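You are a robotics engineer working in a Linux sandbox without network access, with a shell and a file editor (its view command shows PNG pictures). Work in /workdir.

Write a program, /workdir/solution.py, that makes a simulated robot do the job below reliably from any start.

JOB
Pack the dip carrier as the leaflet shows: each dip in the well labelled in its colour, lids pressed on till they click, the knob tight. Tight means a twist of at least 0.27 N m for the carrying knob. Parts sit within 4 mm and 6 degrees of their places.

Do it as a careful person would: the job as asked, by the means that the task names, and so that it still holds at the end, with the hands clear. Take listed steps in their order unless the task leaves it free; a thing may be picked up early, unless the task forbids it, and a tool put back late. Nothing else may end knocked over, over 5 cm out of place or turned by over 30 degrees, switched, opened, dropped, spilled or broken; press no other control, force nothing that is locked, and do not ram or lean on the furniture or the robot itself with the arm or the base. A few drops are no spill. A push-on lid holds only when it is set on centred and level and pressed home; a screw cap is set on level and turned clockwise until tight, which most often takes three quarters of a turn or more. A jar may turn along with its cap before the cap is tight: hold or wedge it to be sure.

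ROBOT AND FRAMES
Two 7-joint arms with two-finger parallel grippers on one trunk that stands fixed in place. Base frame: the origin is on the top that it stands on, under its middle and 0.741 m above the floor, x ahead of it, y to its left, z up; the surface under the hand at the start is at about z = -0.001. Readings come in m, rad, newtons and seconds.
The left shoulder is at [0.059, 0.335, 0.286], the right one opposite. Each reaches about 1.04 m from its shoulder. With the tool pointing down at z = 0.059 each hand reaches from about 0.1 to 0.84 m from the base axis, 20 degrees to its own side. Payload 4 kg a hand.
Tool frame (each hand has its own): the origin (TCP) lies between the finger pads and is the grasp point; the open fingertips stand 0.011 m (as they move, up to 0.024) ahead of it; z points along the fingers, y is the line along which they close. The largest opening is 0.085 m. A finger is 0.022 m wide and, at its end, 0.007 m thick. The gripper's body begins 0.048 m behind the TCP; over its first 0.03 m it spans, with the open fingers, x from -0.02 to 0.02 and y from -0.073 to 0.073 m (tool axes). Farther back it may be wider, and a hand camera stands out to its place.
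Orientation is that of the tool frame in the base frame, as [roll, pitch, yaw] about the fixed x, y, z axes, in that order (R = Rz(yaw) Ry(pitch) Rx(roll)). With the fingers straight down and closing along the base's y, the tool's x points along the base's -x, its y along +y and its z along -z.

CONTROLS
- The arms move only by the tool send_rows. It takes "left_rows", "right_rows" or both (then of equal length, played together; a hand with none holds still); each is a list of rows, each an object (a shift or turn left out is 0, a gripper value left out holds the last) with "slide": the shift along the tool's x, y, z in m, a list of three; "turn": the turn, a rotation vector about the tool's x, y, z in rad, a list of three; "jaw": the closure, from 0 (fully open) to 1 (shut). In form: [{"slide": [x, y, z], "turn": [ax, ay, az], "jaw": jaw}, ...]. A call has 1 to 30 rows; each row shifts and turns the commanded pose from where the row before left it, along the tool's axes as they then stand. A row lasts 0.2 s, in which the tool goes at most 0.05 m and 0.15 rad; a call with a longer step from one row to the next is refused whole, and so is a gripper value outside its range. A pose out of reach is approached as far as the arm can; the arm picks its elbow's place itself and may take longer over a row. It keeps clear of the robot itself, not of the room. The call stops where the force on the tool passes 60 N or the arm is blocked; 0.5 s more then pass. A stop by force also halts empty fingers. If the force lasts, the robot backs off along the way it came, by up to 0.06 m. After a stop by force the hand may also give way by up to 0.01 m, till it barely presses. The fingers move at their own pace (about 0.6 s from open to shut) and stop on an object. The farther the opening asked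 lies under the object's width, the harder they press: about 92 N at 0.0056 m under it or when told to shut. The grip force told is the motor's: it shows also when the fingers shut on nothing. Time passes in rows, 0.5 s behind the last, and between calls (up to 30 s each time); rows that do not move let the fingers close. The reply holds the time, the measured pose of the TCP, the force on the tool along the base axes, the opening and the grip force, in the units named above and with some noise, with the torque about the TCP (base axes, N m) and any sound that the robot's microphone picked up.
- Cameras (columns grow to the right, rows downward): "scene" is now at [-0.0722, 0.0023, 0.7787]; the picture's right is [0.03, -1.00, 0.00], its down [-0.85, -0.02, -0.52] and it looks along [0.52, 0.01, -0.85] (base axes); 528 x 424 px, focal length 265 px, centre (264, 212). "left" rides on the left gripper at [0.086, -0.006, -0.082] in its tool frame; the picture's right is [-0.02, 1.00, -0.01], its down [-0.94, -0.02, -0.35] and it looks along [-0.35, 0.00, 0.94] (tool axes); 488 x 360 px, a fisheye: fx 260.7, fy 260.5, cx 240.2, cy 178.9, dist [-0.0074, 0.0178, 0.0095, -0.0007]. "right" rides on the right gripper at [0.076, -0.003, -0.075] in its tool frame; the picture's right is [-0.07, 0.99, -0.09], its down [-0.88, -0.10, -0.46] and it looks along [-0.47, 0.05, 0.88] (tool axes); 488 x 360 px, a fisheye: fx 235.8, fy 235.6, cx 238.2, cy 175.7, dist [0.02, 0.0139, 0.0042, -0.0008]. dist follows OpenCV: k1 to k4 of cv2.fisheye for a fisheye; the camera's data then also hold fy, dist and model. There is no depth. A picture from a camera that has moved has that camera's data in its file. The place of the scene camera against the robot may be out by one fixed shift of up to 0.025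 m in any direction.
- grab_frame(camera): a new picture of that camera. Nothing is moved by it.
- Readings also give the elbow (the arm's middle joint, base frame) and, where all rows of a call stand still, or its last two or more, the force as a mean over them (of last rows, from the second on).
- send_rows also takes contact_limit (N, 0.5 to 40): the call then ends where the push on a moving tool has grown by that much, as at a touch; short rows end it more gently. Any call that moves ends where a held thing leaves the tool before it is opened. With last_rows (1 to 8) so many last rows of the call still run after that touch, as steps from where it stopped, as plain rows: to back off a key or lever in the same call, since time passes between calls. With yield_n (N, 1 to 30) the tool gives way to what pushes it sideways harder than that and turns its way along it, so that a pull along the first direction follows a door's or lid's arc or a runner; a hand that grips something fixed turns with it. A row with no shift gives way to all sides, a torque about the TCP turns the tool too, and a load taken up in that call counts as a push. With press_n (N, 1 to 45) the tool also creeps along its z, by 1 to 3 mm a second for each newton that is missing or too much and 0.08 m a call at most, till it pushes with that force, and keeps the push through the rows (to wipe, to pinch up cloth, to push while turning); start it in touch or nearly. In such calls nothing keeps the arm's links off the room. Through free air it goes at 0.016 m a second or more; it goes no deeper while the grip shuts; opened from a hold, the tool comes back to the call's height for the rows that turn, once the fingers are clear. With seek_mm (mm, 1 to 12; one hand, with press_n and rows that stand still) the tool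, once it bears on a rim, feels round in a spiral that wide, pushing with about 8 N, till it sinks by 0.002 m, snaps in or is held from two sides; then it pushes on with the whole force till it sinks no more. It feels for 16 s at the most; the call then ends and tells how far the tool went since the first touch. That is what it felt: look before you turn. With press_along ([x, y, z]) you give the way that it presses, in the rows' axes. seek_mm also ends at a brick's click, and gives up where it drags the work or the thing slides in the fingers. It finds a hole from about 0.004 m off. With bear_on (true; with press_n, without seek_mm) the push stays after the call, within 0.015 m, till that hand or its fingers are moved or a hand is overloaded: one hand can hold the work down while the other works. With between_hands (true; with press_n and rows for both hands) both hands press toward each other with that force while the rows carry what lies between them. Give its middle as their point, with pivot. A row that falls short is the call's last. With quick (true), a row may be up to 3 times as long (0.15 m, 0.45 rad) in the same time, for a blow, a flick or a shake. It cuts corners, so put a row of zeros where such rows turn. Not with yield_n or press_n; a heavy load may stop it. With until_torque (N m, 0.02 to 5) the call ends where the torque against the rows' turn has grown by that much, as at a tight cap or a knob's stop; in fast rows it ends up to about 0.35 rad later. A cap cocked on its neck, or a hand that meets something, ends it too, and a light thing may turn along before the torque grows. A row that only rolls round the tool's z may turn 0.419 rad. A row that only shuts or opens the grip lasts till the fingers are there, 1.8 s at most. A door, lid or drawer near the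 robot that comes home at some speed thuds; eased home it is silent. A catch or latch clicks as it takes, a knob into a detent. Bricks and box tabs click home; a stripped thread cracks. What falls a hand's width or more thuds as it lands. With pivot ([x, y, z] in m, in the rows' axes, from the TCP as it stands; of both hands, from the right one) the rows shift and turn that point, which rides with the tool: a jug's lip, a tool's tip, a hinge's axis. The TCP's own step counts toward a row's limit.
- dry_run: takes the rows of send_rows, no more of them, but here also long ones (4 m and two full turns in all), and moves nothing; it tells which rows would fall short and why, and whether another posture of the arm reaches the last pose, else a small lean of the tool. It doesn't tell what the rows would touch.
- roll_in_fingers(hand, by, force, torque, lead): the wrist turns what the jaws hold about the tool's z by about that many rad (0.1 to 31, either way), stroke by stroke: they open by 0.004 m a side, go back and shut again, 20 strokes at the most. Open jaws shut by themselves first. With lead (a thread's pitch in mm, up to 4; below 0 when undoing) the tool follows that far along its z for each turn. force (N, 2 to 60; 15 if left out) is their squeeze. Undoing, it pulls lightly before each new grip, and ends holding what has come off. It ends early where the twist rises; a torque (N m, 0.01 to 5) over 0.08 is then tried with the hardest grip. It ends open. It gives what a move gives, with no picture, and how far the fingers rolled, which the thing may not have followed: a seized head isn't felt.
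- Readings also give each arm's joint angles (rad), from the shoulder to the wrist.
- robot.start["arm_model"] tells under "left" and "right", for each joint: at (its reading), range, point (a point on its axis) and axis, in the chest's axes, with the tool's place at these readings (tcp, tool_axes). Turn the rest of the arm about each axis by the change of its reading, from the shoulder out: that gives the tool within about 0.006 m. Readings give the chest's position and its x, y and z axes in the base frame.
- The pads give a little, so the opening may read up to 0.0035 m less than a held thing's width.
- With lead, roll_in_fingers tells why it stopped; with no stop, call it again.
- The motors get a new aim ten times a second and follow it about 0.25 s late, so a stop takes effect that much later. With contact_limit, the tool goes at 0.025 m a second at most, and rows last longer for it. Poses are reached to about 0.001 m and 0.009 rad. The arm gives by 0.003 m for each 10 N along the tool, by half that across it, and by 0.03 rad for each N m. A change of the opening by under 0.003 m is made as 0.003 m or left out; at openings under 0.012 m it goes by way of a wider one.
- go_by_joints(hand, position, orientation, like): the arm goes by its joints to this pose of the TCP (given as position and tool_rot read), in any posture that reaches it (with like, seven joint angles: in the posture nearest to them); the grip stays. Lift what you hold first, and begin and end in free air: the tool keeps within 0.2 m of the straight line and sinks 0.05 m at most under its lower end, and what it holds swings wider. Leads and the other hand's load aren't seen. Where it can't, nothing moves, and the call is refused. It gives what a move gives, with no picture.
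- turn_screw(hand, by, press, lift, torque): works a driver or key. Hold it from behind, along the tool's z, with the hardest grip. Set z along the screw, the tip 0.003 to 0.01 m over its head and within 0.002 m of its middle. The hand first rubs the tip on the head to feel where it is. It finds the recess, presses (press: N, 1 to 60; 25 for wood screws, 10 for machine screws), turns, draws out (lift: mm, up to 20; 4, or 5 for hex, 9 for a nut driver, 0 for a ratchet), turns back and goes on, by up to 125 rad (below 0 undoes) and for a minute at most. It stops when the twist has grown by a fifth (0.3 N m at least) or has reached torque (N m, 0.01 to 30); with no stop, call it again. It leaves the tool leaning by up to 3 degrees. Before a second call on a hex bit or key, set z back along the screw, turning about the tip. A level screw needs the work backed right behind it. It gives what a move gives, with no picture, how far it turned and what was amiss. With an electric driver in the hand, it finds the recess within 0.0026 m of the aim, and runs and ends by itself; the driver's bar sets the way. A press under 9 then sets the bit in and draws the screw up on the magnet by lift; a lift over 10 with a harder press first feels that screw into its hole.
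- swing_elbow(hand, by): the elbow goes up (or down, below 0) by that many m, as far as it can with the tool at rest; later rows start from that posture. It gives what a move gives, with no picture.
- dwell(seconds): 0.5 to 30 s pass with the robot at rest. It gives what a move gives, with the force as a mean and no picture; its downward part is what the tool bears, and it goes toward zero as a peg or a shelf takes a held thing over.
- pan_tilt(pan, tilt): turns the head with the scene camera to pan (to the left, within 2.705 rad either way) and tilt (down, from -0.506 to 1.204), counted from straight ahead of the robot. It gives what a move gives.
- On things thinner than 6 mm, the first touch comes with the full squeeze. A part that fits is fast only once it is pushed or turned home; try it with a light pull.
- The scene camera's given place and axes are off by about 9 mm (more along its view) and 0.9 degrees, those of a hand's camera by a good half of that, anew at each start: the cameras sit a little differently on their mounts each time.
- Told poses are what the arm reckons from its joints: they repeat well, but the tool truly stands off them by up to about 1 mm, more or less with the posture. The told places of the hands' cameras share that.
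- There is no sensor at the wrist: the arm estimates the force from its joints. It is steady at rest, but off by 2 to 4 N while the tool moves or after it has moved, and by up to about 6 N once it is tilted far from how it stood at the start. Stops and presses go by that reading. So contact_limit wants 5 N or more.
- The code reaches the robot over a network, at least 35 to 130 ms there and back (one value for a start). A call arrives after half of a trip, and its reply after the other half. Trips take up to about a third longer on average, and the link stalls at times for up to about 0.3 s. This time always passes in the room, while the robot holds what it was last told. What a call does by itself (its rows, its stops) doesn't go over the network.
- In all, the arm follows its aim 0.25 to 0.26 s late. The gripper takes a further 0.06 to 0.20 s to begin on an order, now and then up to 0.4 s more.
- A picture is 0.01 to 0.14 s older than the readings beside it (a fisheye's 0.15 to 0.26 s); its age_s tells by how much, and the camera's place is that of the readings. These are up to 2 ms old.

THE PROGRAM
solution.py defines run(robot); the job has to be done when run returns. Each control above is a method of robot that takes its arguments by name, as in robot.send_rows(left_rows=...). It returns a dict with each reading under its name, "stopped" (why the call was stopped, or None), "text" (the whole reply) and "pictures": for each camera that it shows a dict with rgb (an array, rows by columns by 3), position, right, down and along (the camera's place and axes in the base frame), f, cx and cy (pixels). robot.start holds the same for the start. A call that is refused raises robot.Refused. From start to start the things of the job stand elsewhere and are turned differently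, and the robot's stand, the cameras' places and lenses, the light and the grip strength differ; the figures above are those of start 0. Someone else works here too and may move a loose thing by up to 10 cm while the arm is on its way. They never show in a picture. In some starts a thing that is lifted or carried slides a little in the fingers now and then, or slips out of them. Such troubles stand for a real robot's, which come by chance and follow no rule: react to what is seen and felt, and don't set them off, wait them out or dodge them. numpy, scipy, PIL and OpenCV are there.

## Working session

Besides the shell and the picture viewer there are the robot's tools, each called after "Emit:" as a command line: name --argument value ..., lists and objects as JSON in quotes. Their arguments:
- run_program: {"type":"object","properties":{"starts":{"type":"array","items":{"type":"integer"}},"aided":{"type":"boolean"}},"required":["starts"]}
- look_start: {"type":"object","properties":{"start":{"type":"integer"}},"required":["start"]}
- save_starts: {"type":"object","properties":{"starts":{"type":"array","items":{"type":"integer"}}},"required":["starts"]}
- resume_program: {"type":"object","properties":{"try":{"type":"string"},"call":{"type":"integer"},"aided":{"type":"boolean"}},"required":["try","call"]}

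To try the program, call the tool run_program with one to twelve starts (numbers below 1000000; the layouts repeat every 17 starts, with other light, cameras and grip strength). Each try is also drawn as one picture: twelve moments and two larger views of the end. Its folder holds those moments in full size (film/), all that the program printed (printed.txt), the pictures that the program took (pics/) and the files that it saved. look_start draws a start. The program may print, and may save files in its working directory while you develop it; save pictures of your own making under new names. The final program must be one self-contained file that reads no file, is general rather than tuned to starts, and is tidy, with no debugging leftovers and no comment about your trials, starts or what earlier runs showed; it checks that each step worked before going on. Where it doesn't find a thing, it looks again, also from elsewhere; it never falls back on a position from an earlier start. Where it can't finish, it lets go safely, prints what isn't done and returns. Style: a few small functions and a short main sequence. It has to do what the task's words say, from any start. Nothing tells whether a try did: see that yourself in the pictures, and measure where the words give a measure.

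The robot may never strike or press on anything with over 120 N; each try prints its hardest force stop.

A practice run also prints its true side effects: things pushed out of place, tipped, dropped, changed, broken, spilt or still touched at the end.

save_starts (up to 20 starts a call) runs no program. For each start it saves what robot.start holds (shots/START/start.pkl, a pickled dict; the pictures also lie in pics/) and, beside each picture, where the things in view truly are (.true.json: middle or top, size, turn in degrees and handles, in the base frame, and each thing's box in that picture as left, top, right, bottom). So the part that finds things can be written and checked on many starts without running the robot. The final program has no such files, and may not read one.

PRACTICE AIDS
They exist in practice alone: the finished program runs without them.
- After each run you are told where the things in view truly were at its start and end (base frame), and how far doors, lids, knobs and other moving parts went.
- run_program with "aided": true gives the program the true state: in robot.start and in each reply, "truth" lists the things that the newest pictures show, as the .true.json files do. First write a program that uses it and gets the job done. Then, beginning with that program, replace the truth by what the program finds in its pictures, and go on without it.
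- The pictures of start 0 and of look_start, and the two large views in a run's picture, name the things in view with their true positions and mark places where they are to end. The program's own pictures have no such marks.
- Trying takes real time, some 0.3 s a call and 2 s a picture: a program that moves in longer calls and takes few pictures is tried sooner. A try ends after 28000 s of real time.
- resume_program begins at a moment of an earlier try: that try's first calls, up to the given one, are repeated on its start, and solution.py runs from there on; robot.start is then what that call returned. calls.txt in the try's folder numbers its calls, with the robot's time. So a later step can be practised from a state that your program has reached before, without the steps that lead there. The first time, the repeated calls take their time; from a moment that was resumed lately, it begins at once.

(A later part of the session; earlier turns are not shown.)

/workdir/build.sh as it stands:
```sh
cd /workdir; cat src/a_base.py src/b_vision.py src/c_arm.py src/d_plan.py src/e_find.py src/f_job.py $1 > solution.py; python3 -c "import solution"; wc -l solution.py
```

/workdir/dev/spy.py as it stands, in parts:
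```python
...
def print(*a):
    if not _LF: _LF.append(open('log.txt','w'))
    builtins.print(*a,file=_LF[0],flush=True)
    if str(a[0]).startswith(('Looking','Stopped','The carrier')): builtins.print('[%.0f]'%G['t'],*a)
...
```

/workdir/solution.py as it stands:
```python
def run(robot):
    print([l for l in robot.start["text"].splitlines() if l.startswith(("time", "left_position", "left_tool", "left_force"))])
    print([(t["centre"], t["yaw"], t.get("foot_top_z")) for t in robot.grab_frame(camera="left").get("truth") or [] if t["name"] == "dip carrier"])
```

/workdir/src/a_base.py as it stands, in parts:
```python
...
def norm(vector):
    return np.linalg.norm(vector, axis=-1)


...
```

Emit:
resume_program --try "074_start2014" --call 19 --aided true

```text
start 2014: the program ran to its end; ended at 37 s after 1 calls; force stops 0; side effects: none; picture: runs/075_start2014/film.png
truly, at the start (base frame, m): dip carrier middle [0.413, 0.044, 0.036], turned -70.0 degrees; barbecue dip middle [0.29, 0.313, 0.027], turned 103.0 degrees; garlic dip middle [0.358, 0.413, 0.027], turned -107.0 degrees; chili dip middle [0.39, 0.301, 0.027], turned -112.0 degrees; mustard dip middle [0.451, 0.402, 0.027], turned -60.0 degrees; herb dip middle [0.38, 0.23, 0.027], turned 38.0 degrees; curry dip middle [0.301, 0.227, 0.027], turned 8.0 degrees; keeper disc middle [0.484, 0.291, 0.017], turned 11.0 degrees; dip lid middle [0.52, -0.21, 0.014], turned -161.0 degrees; dip lid middle [0.558, -0.304, 0.014], turned 1.0 degrees; dip lid middle [0.339, -0.324, 0.014], turned 50.0 degrees; dip lid middle [0.454, -0.148, 0.014], turned -101.0 degrees; dip lid middle [0.411, -0.29, 0.014], turned 148.0 degrees; dip lid middle [0.318, -0.193, 0.014], turned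 30.0 degrees; carrying knob middle [0.516, -0.133, 0.029], turned 34.0 degrees; dip leaflet middle [0.674, 0.066, 0.132], turned -85.0 degrees
truly, at the end (base frame, m): dip carrier middle [0.336, 0.039, 0.036], turned -70.0 degrees; barbecue dip middle [0.29, 0.313, 0.027], turned 103.0 degrees; garlic dip middle [0.358, 0.413, 0.027], turned -107.0 degrees; chili dip middle [0.39, 0.301, 0.027], turned -112.0 degrees; mustard dip middle [0.451, 0.402, 0.027], turned -60.0 degrees; herb dip middle [0.38, 0.23, 0.027], turned 38.0 degrees; curry dip middle [0.301, 0.227, 0.027], turned 8.0 degrees; keeper disc middle [0.484, 0.291, 0.017], turned 11.0 degrees; dip lid middle [0.52, -0.21, 0.014], turned -161.0 degrees; dip lid middle [0.558, -0.304, 0.014], turned 1.0 degrees; dip lid middle [0.339, -0.324, 0.014], turned 50.0 degrees; dip lid middle [0.454, -0.148, 0.014], turned -101.0 degrees; dip lid middle [0.411, -0.29, 0.014], turned 148.0 degrees; dip lid middle [0.318, -0.193, 0.014], turned 30.0 degrees; carrying knob middle [0.516, -0.133, 0.029], turned 34.0 degrees; dip leaflet middle [0.674, 0.066, 0.132], turned -85.0 degrees
['time_s: 37.0', 'left_position: [0.4244, 0.0563, 0.1569]', 'left_tool_rot: [-3.14, 0.072, -1.747]', 'left_force: [-0.4, 1.0, -0.6]']
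[([0.336, 0.039, 0.036], -70.0, [-0.001, 0.073])]
```

Emit:
resume_program --try "074_start2014" --call 17 --aided true

```text
start 2014: the program ran to its end; ended at 34 s after 1 calls; force stops 0; side effects: none; picture: runs/076_start2014/film.png
truly, at the start (base frame, m): dip carrier middle [0.413, 0.044, 0.036], turned -70.0 degrees; barbecue dip middle [0.29, 0.313, 0.027], turned 103.0 degrees; garlic dip middle [0.358, 0.413, 0.027], turned -107.0 degrees; chili dip middle [0.39, 0.301, 0.027], turned -112.0 degrees; mustard dip middle [0.451, 0.402, 0.027], turned -60.0 degrees; herb dip middle [0.38, 0.23, 0.027], turned 38.0 degrees; curry dip middle [0.301, 0.227, 0.027], turned 8.0 degrees; keeper disc middle [0.484, 0.291, 0.017], turned 11.0 degrees; dip lid middle [0.52, -0.21, 0.014], turned -161.0 degrees; dip lid middle [0.558, -0.304, 0.014], turned 1.0 degrees; dip lid middle [0.339, -0.324, 0.014], turned 50.0 degrees; dip lid middle [0.454, -0.148, 0.014], turned -101.0 degrees; dip lid middle [0.411, -0.29, 0.014], turned 148.0 degrees; dip lid middle [0.318, -0.193, 0.014], turned 30.0 degrees; carrying knob middle [0.516, -0.133, 0.029], turned 34.0 degrees; dip leaflet middle [0.674, 0.066, 0.132], turned -85.0 degrees
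truly, at the end (base frame, m): dip carrier middle [0.336, 0.039, 0.036], turned -70.0 degrees; barbecue dip middle [0.29, 0.313, 0.027], turned 103.0 degrees; garlic dip middle [0.358, 0.413, 0.027], turned -107.0 degrees; chili dip middle [0.39, 0.301, 0.027], turned -112.0 degrees; mustard dip middle [0.451, 0.402, 0.027], turned -60.0 degrees; herb dip middle [0.38, 0.23, 0.027], turned 38.0 degrees; curry dip middle [0.301, 0.227, 0.027], turned 8.0 degrees; keeper disc middle [0.484, 0.291, 0.017], turned 11.0 degrees; dip lid middle [0.52, -0.21, 0.014], turned -161.0 degrees; dip lid middle [0.558, -0.304, 0.014], turned 1.0 degrees; dip lid middle [0.339, -0.324, 0.014], turned 50.0 degrees; dip lid middle [0.454, -0.148, 0.014], turned -101.0 degrees; dip lid middle [0.411, -0.29, 0.014], turned 148.0 degrees; dip lid middle [0.318, -0.193, 0.014], turned 30.0 degrees; carrying knob middle [0.516, -0.133, 0.029], turned 34.0 degrees; dip leaflet middle [0.674, 0.066, 0.132], turned -85.0 degrees
['time_s: 34.4', 'left_position: [0.4956, 0.1031, 0.1265]', 'left_tool_rot: [-3.142, -0.351, -1.831]', 'left_force: [-1.0, 0.6, 3.0]']
[([0.336, 0.039, 0.036], -70.0, [-0.001, 0.073])]
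```

Emit:
resume_program --try "074_start2014" --call 14 --aided true

```text
start 2014: the program ran to its end; ended at 31 s after 1 calls; force stops 0; side effects: none; picture: runs/077_start2014/film.png
truly, at the start (base frame, m): dip carrier middle [0.413, 0.044, 0.036], turned -70.0 degrees; barbecue dip middle [0.29, 0.313, 0.027], turned 103.0 degrees; garlic dip middle [0.358, 0.413, 0.027], turned -107.0 degrees; chili dip middle [0.39, 0.301, 0.027], turned -112.0 degrees; mustard dip middle [0.451, 0.402, 0.027], turned -60.0 degrees; herb dip middle [0.38, 0.23, 0.027], turned 38.0 degrees; curry dip middle [0.301, 0.227, 0.027], turned 8.0 degrees; keeper disc middle [0.484, 0.291, 0.017], turned 11.0 degrees; dip lid middle [0.52, -0.21, 0.014], turned -161.0 degrees; dip lid middle [0.558, -0.304, 0.014], turned 1.0 degrees; dip lid middle [0.339, -0.324, 0.014], turned 50.0 degrees; dip lid middle [0.454, -0.148, 0.014], turned -101.0 degrees; dip lid middle [0.411, -0.29, 0.014], turned 148.0 degrees; dip lid middle [0.318, -0.193, 0.014], turned 30.0 degrees; carrying knob middle [0.516, -0.133, 0.029], turned 34.0 degrees; dip leaflet middle [0.674, 0.066, 0.132], turned -85.0 degrees
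truly, at the end (base frame, m): dip carrier middle [0.413, 0.044, 0.036], turned -70.0 degrees; barbecue dip middle [0.29, 0.313, 0.027], turned 103.0 degrees; garlic dip middle [0.358, 0.413, 0.027], turned -107.0 degrees; chili dip middle [0.39, 0.301, 0.027], turned -112.0 degrees; mustard dip middle [0.451, 0.402, 0.027], turned -60.0 degrees; herb dip middle [0.38, 0.23, 0.027], turned 38.0 degrees; curry dip middle [0.301, 0.227, 0.027], turned 8.0 degrees; keeper disc middle [0.484, 0.291, 0.017], turned 11.0 degrees; dip lid middle [0.52, -0.21, 0.014], turned -161.0 degrees; dip lid middle [0.558, -0.304, 0.014], turned 1.0 degrees; dip lid middle [0.339, -0.324, 0.014], turned 50.0 degrees; dip lid middle [0.454, -0.148, 0.014], turned -101.0 degrees; dip lid middle [0.411, -0.29, 0.014], turned 148.0 degrees; dip lid middle [0.318, -0.193, 0.014], turned 30.0 degrees; carrying knob middle [0.516, -0.133, 0.029], turned 34.0 degrees; dip leaflet middle [0.674, 0.066, 0.132], turned -85.0 degrees
['time_s: 30.6', 'left_position: [0.436, 0.0661, 0.1851]', 'left_tool_rot: [-3.142, -0.003, -2.618]', 'left_force: [-1.0, 3.9, 1.5]']
[([0.413, 0.044, 0.036], -70.0, [-0.001, 0.073])]
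```

```bash
cd /workdir && sh build.sh && cmp solution.py dev/solution_v4.py && echo same
```

```text
1453 solution.py
same
```

Emit:
run_program --starts '[2015,2016,2017,2019,2020,2035]'

```text
start 2015: the program ran to its end; ended at 1171 s after 736 calls; force stops 0; side effects: none; picture: runs/078_start2015/film.png
truly, at the start (base frame, m): dip carrier middle [0.398, -0.091, 0.039], turned -54.0 degrees; barbecue dip middle [0.114, 0.19, 0.017], turned -40.0 degrees; garlic dip middle [0.197, -0.028, 0.027], turned -159.0 degrees; chili dip middle [0.298, 0.033, 0.027], turned -162.0 degrees; mustard dip middle [0.237, 0.202, 0.027], turned -1.0 degrees; herb dip middle [0.15, -0.001, 0.027], turned -33.0 degrees; curry dip middle [0.09, 0.091, 0.027], turned -96.0 degrees; keeper disc middle [0.322, 0.127, 0.017], turned 81.0 degrees; dip lid middle [0.516, -0.298, 0.013], turned -118.0 degrees; dip lid middle [0.583, -0.378, 0.013], turned 167.0 degrees; dip lid middle [0.681, -0.397, 0.013], turned -100.0 degrees; dip lid middle [0.594, -0.194, 0.013], turned 124.0 degrees; dip lid middle [0.777, -0.22, 0.013], turned 1.0 degrees; dip lid middle [0.706, -0.292, 0.013], turned 20.0 degrees; carrying knob middle [0.737, -0.351, 0.029], turned 58.0 degrees; dip leaflet middle [0.599, 0.11, 0.131], turned -41.0 degrees
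truly, at the end (base frame, m): dip carrier middle [0.398, -0.091, 0.039], turned -54.0 degrees; barbecue dip middle [0.338, -0.135, 0.024], turned -48.0 degrees; garlic dip middle [0.405, -0.166, 0.024], turned 141.0 degrees; chili dip middle [0.466, -0.12, 0.024], turned 168.0 degrees; mustard dip middle [0.459, -0.047, 0.024], turned 14.0 degrees; herb dip middle [0.39, -0.016, 0.024], turned -41.0 degrees; curry dip middle [0.329, -0.061, 0.024], turned -141.0 degrees; keeper disc middle [0.398, -0.09, 0.056], turned 148.0 degrees; dip lid middle [0.405, -0.166, 0.041], turned -88.0 degrees; dip lid middle [0.329, -0.061, 0.041], turned -141.0 degrees; dip lid middle [0.466, -0.12, 0.041], turned -54.0 degrees; dip lid middle [0.459, -0.047, 0.041], turned -154.0 degrees; dip lid middle [0.39, -0.016, 0.041], turned -15.0 degrees; dip lid middle [0.338, -0.135, 0.041], turned 19.0 degrees; carrying knob middle [0.398, -0.091, 0.085], turned -167.0 degrees; dip pot board middle [0.23, 0.105, 0.003], turned -42.0 degrees
Looking again, since stopped in row 8 (right hand): the held thing left the tool; the commanded pose is now the measured one.
The carrier is packed and its knob is tight.

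start 2016: the program ran to its end; ended at 1099 s after 654 calls; force stops 0; side effects: none; picture: runs/078_start2016/film.png
truly, at the start (base frame, m): dip carrier middle [0.393, -0.01, 0.031], turned -92.0 degrees; barbecue dip middle [0.377, 0.333, 0.02], turned 78.0 degrees; garlic dip middle [0.303, 0.385, 0.02], turned 53.0 degrees; chili dip middle [0.38, 0.175, 0.02], turned 99.0 degrees; mustard dip middle [0.4, 0.268, 0.02], turned -64.0 degrees; herb dip middle [0.312, 0.196, 0.02], turned -44.0 degrees; curry dip middle [0.295, 0.293, 0.02], turned 40.0 degrees; keeper disc middle [0.493, 0.223, 0.009], turned -147.0 degrees; dip lid middle [0.27, -0.195, 0.006], turned 30.0 degrees; dip lid middle [0.311, -0.267, 0.006], turned -72.0 degrees; dip lid middle [0.329, -0.355, 0.006], turned 87.0 degrees; dip lid middle [0.382, -0.209, 0.006], turned 68.0 degrees; dip lid middle [0.419, -0.278, 0.006], turned 164.0 degrees; dip lid middle [0.516, -0.258, 0.006], turned -157.0 degrees; carrying knob middle [0.462, -0.351, 0.022], turned -35.0 degrees; dip pot board middle [0.42, 0.265, -0.004], turned -99.0 degrees
truly, at the end (base frame, m): dip carrier middle [0.394, -0.009, 0.031], turned -92.0 degrees; barbecue dip middle [0.32, -0.007, 0.016], turned 26.0 degrees; garlic dip middle [0.355, -0.074, 0.016], turned -22.0 degrees; chili dip middle [0.429, -0.074, 0.016], turned 84.0 degrees; mustard dip middle [0.468, -0.012, 0.016], turned -42.0 degrees; herb dip middle [0.433, 0.053, 0.016], turned -82.0 degrees; curry dip middle [0.359, 0.056, 0.016], turned -12.0 degrees; keeper disc middle [0.394, -0.008, 0.048], turned -132.0 degrees; dip lid middle [0.359, 0.056, 0.034], turned 53.0 degrees; dip lid middle [0.32, -0.007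, 0.034], turned 17.0 degrees; dip lid middle [0.468, -0.012, 0.034], turned 155.0 degrees; dip lid middle [0.355, -0.074, 0.034], turned 38.0 degrees; dip lid middle [0.429, -0.074, 0.034], turned 179.0 degrees; dip lid middle [0.433, 0.053, 0.034], turned 166.0 degrees; carrying knob middle [0.394, -0.009, 0.077], turned -20.0 degrees; dip leaflet middle [0.649, -0.023, 0.124], turned -93.0 degrees
The carrier is packed and its knob is tight.

start 2017: the program ran to its end; ended at 1026 s after 621 calls; force stops 0; side effects: none; picture: runs/078_start2017/film.png
truly, at the start (base frame, m): dip carrier middle [0.423, 0.129, 0.032], turned -83.0 degrees; barbecue dip middle [0.445, 0.489, 0.02], turned -147.0 degrees; garlic dip middle [0.365, 0.424, 0.02], turned 34.0 degrees; chili dip middle [0.367, 0.307, 0.02], turned 86.0 degrees; mustard dip middle [0.305, 0.475, 0.02], turned 18.0 degrees; herb dip middle [0.282, 0.398, 0.02], turned 129.0 degrees; curry dip middle [0.289, 0.315, 0.02], turned 54.0 degrees; keeper disc middle [0.473, 0.382, 0.009], turned -15.0 degrees; dip lid middle [0.336, -0.232, 0.006], turned 132.0 degrees; dip lid middle [0.538, -0.036, 0.006], turned 50.0 degrees; dip lid middle [0.457, -0.219, 0.006], turned -26.0 degrees; dip lid middle [0.459, -0.043, 0.006], turned -128.0 degrees; dip lid middle [0.356, -0.081, 0.006], turned -50.0 degrees; dip lid middle [0.56, -0.151, 0.006], turned -88.0 degrees; carrying knob middle [0.448, -0.142, 0.022], turned -34.0 degrees; dip pot board middle [0.396, 0.403, -0.004], turned -83.0 degrees
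truly, at the end (base frame, m): dip carrier middle [0.424, 0.128, 0.032], turned -83.0 degrees; barbecue dip middle [0.347, 0.119, 0.017], turned 152.0 degrees; garlic dip middle [0.394, 0.056, 0.017], turned -41.0 degrees; chili dip middle [0.471, 0.066, 0.017], turned 63.0 degrees; mustard dip middle [0.501, 0.137, 0.017], turned -6.0 degrees; herb dip middle [0.455, 0.199, 0.017], turned 54.0 degrees; curry dip middle [0.379, 0.19, 0.017], turned 39.0 degrees; keeper disc middle [0.423, 0.128, 0.05], turned -53.0 degrees; dip lid middle [0.379, 0.19, 0.035], turned 177.0 degrees; dip lid middle [0.455, 0.199, 0.035], turned -86.0 degrees; dip lid middle [0.347, 0.119, 0.035], turned 48.0 degrees; dip lid middle [0.471, 0.066, 0.035], turned -75.0 degrees; dip lid middle [0.394, 0.056, 0.035], turned -49.0 degrees; dip lid middle [0.501, 0.137, 0.035], turned 2.0 degrees; carrying knob middle [0.424, 0.128, 0.08], turned -83.0 degrees; dip leaflet middle [0.667, 0.158, 0.123], turned -83.0 degrees
The carrier is packed and its knob is tight.

start 2019: the program ran to its end; ended at 994 s after 608 calls; force stops 0; side effects: none; picture: runs/078_start2019/film.png
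truly, at the start (base frame, m): dip carrier middle [0.419, -0.108, 0.034], turned -48.0 degrees; barbecue dip middle [0.282, 0.001, 0.022], turned 19.0 degrees; garlic dip middle [0.225, 0.156, 0.022], turned 105.0 degrees; chili dip middle [0.195, -0.028, 0.022], turned 28.0 degrees; mustard dip middle [0.274, 0.218, 0.022], turned 178.0 degrees; herb dip middle [0.108, 0.048, 0.022], turned 38.0 degrees; curry dip middle [0.059, 0.11, 0.012], turned 162.0 degrees; keeper disc middle [0.327, 0.11, 0.012], turned -145.0 degrees; dip lid middle [0.526, -0.368, 0.009], turned -128.0 degrees; dip lid middle [0.741, -0.21, -0.002], turned -121.0 degrees; dip lid middle [0.643, -0.451, 0.006], turned -138.0 degrees; dip lid middle [0.545, -0.228, 0.009], turned -154.0 degrees; dip lid middle [0.621, -0.327, 0.009], turned 137.0 degrees; dip lid middle [0.736, -0.382, -0.002], turned -75.0 degrees; carrying knob middle [0.604, -0.177, 0.025], turned 104.0 degrees; dip leaflet middle [0.596, 0.064, 0.126], turned -45.0 degrees
truly, at the end (base frame, m): dip carrier middle [0.419, -0.108, 0.034], turned -49.0 degrees; barbecue dip middle [0.363, -0.157, 0.018], turned -4.0 degrees; garlic dip middle [0.433, -0.181, 0.018], turned 157.0 degrees; chili dip middle [0.491, -0.131, 0.018], turned -18.0 degrees; mustard dip middle [0.476, -0.057, 0.018], turned -168.0 degrees; herb dip middle [0.405, -0.033, 0.018], turned -8.0 degrees; curry dip middle [0.347, -0.082, 0.018], turned 34.0 degrees; keeper disc middle [0.418, -0.108, 0.051], turned -176.0 degrees; dip lid middle [0.363, -0.157, 0.036], turned -84.0 degrees; dip lid middle [0.347, -0.082, 0.036], turned 67.0 degrees; dip lid middle [0.433, -0.181, 0.036], turned -78.0 degrees; dip lid middle [0.405, -0.033,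 0.036], turned -110.0 degrees; dip lid middle [0.476, -0.057, 0.036], turned -179.0 degrees; dip lid middle [0.491, -0.131, 0.036], turned 0.0 degrees; carrying knob middle [0.419, -0.108, 0.08], turned 146.0 degrees; dip pot board middle [0.235, 0.078, -0.002], turned -42.0 degrees
The carrier is packed and its knob is tight.

start 2020: the program ran to its end; ended at 1098 s after 675 calls; force stops 0; side effects: none; picture: runs/078_start2020/film.png
truly, at the start (base frame, m): dip carrier middle [0.386, 0.044, 0.032], turned -76.0 degrees; barbecue dip middle [0.251, 0.408, 0.023], turned 62.0 degrees; garlic dip middle [0.347, 0.393, 0.023], turned -57.0 degrees; chili dip middle [0.369, 0.233, 0.023], turned -65.0 degrees; mustard dip middle [0.3, 0.232, 0.023], turned -19.0 degrees; herb dip middle [0.43, 0.396, 0.023], turned 27.0 degrees; curry dip middle [0.344, 0.307, 0.023], turned -142.0 degrees; keeper disc middle [0.451, 0.264, 0.013], turned 2.0 degrees; dip lid middle [0.318, -0.141, 0.01], turned -30.0 degrees; dip lid middle [0.298, -0.227, 0.01], turned -131.0 degrees; dip lid middle [0.562, -0.214, 0.007], turned 165.0 degrees; dip lid middle [0.433, -0.135, 0.01], turned -35.0 degrees; dip lid middle [0.335, -0.319, 0.01], turned -145.0 degrees; dip lid middle [0.467, -0.291, 0.01], turned 30.0 degrees; carrying knob middle [0.505, -0.151, 0.025], turned 81.0 degrees; dip leaflet middle [0.636, 0.069, 0.128], turned -85.0 degrees
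truly, at the end (base frame, m): dip carrier middle [0.388, 0.046, 0.032], turned -76.0 degrees; barbecue dip middle [0.321, 0.029, 0.018], turned -66.0 degrees; garlic dip middle [0.369, -0.02, 0.018], turned -117.0 degrees; chili dip middle [0.434, -0.004, 0.018], turned -96.0 degrees; mustard dip middle [0.453, 0.062, 0.018], turned -33.0 degrees; herb dip middle [0.407, 0.111, 0.018], turned -55.0 degrees; curry dip middle [0.341, 0.095, 0.018], turned -165.0 degrees; keeper disc middle [0.388, 0.046, 0.047], turned -36.0 degrees; dip lid middle [0.321, 0.029, 0.034], turned 22.0 degrees; dip lid middle [0.434, -0.004, 0.034], turned -124.0 degrees; dip lid middle [0.341, 0.095, 0.034], turned -6.0 degrees; dip lid middle [0.407, 0.111, 0.034], turned -65.0 degrees; dip lid middle [0.369, -0.02, 0.034], turned -145.0 degrees; dip lid middle [0.453, 0.062, 0.034], turned 112.0 degrees; carrying knob middle [0.388, 0.046, 0.074], turned -32.0 degrees; dip leaflet middle [0.636, 0.069, 0.128], turned -85.0 degrees
The carrier is packed and its knob is tight.

start 2035: the program ran to its end; ended at 987 s after 642 calls; force stops 0; side effects: none; picture: runs/078_start2035/film.png
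truly, at the start (base frame, m): dip carrier middle [0.394, 0.228, 0.038], turned -4.0 degrees; barbecue dip middle [0.412, 0.603, 0.027], turned 51.0 degrees; garlic dip middle [0.317, 0.415, 0.027], turned -35.0 degrees; chili dip middle [0.324, 0.532, 0.027], turned 165.0 degrees; mustard dip middle [0.416, 0.529, 0.027], turned -147.0 degrees; herb dip middle [0.543, 0.569, 0.027], turned -109.0 degrees; curry dip middle [0.398, 0.421, 0.027], turned 171.0 degrees; keeper disc middle [0.534, 0.452, 0.017], turned -155.0 degrees; dip lid middle [0.285, 0.047, 0.014], turned 46.0 degrees; dip lid middle [0.276, -0.038, 0.014], turned -144.0 degrees; dip lid middle [0.275, -0.13, 0.014], turned 50.0 degrees; dip lid middle [0.39, 0.016, 0.014], turned -62.0 degrees; dip lid middle [0.339, -0.159, 0.014], turned 1.0 degrees; dip lid middle [0.483, -0.15, 0.014], turned -102.0 degrees; carrying knob middle [0.482, -0.085, 0.029], turned -167.0 degrees; dip lid board middle [0.408, -0.053, 0.004], turned -95.0 degrees
truly, at the end (base frame, m): dip carrier middle [0.395, 0.228, 0.038], turned -3.0 degrees; barbecue dip middle [0.39, 0.156, 0.023], turned -68.0 degrees; garlic dip middle [0.456, 0.187, 0.023], turned -86.0 degrees; chili dip middle [0.46, 0.26, 0.023], turned 118.0 degrees; mustard dip middle [0.399, 0.301, 0.023], turned 140.0 degrees; herb dip middle [0.333, 0.267, 0.023], turned -153.0 degrees; curry dip middle [0.328, 0.196, 0.023], turned 126.0 degrees; keeper disc middle [0.395, 0.227, 0.054], turned 41.0 degrees; dip lid middle [0.333, 0.267, 0.04], turned 25.0 degrees; dip lid middle [0.328, 0.196, 0.04], turned -128.0 degrees; dip lid middle [0.46, 0.26, 0.04], turned -178.0 degrees; dip lid middle [0.39, 0.156, 0.04], turned -38.0 degrees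; dip lid middle [0.399, 0.301, 0.04], turned -26.0 degrees; dip lid middle [0.456, 0.187, 0.04], turned -78.0 degrees; carrying knob middle [0.395, 0.228, 0.083], turned 175.0 degrees; dip lid board middle [0.408, -0.053, 0.004], turned -95.0 degrees
The carrier is packed and its knob is tight.
```

```bash
cd /workdir && python3 - <<'EOF'
import numpy as np
# carrier x y yaw | barbecue garlic chili mustard herb curry (mm)
D={2009:(348,29,-86,276,24,317,-35,389,-30,420,33,380,93,309,88),
2010:(385,33,103,456,49,406,102,335,85,312,15,363,-39,435,-20),
2011:(414,20,-90,337,18,376,-47,453,-46,491,20,451,86,376,87),
2012:(406,-28,101,473,-15,430,36,361,24,338,-41,383,-94,450,-80),
2013:(420,106,-88,350,104,387,44,457,47,490,108,453,167,384,166),
2014:(337,40,-70,272,15,324,-30,389,-6,401,63,348,107,284,83),
2015:(398,-91,-54,338,-135,405,-166,466,-120,459,-47,390,-16,329,-61),
2016:(394,-9,-92,320,-7,355,-74,429,-74,468,-12,433,53,359,56),
2017:(424,128,-83,347,119,394,56,471,66,501,137,455,199,379,190),
2019:(419,-108,-49,363,-157,433,-181,491,-131,476,-57,405,-33,347,-82),
2020:(388,46,-76,321,29,369,-20,434,-4,453,62,407,111,341,95),
2035:(395,228,-3,390,156,456,187,460,260,399,301,333,267,328,196)}
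for s,d in D.items():
    P=np.reshape(d[3:],(6,2))-d[:2]; a=np.radians(d[2]+30+60*np.array([4,5,0,1,2,3])); r=np.linalg.norm(P,axis=1).mean()
    print(s,'worst dip off its own well: %.1f mm'%np.linalg.norm(P-r*np.c_[np.cos(a),np.sin(a)],axis=1).max())
EOF
cmp solution.py runs/078_start2035/solution.py && cmp solution.py runs/074_start2009/solution.py && echo "final file = tested file"; grep -n "print(\|open(\|truth" solution.py
```

```text
2009 worst dip off its own well: 1.2 mm
2010 worst dip off its own well: 2.1 mm
2011 worst dip off its own well: 2.0 mm
2012 worst dip off its own well: 1.9 mm
2013 worst dip off its own well: 1.3 mm
2014 worst dip off its own well: 2.2 mm
2015 worst dip off its own well: 1.5 mm
2016 worst dip off its own well: 2.2 mm
2017 worst dip off its own well: 1.6 mm
2019 worst dip off its own well: 1.7 mm
2020 worst dip off its own well: 1.6 mm
2035 worst dip off its own well: 2.2 mm
final file = tested file
1426:            print(f"Looking again, since {setback}.")
1447:        print("The carrier is packed and its knob is tight.")
1450:        print(f"Stopped, since {trouble}. Not done: {', '.join(missing)}.")
```

View /workdir/runs/078_start2015/film.png

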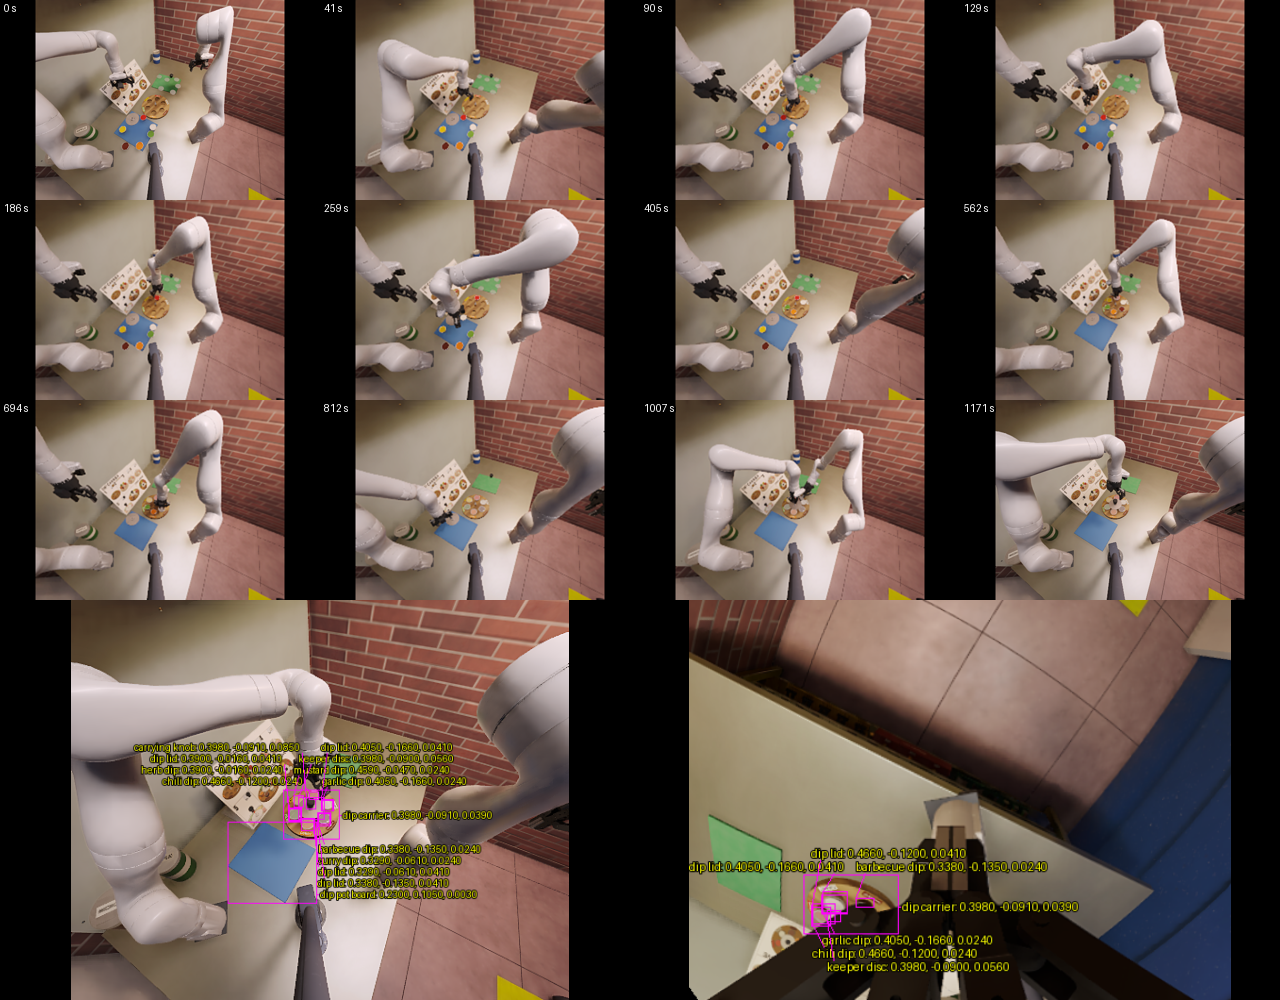

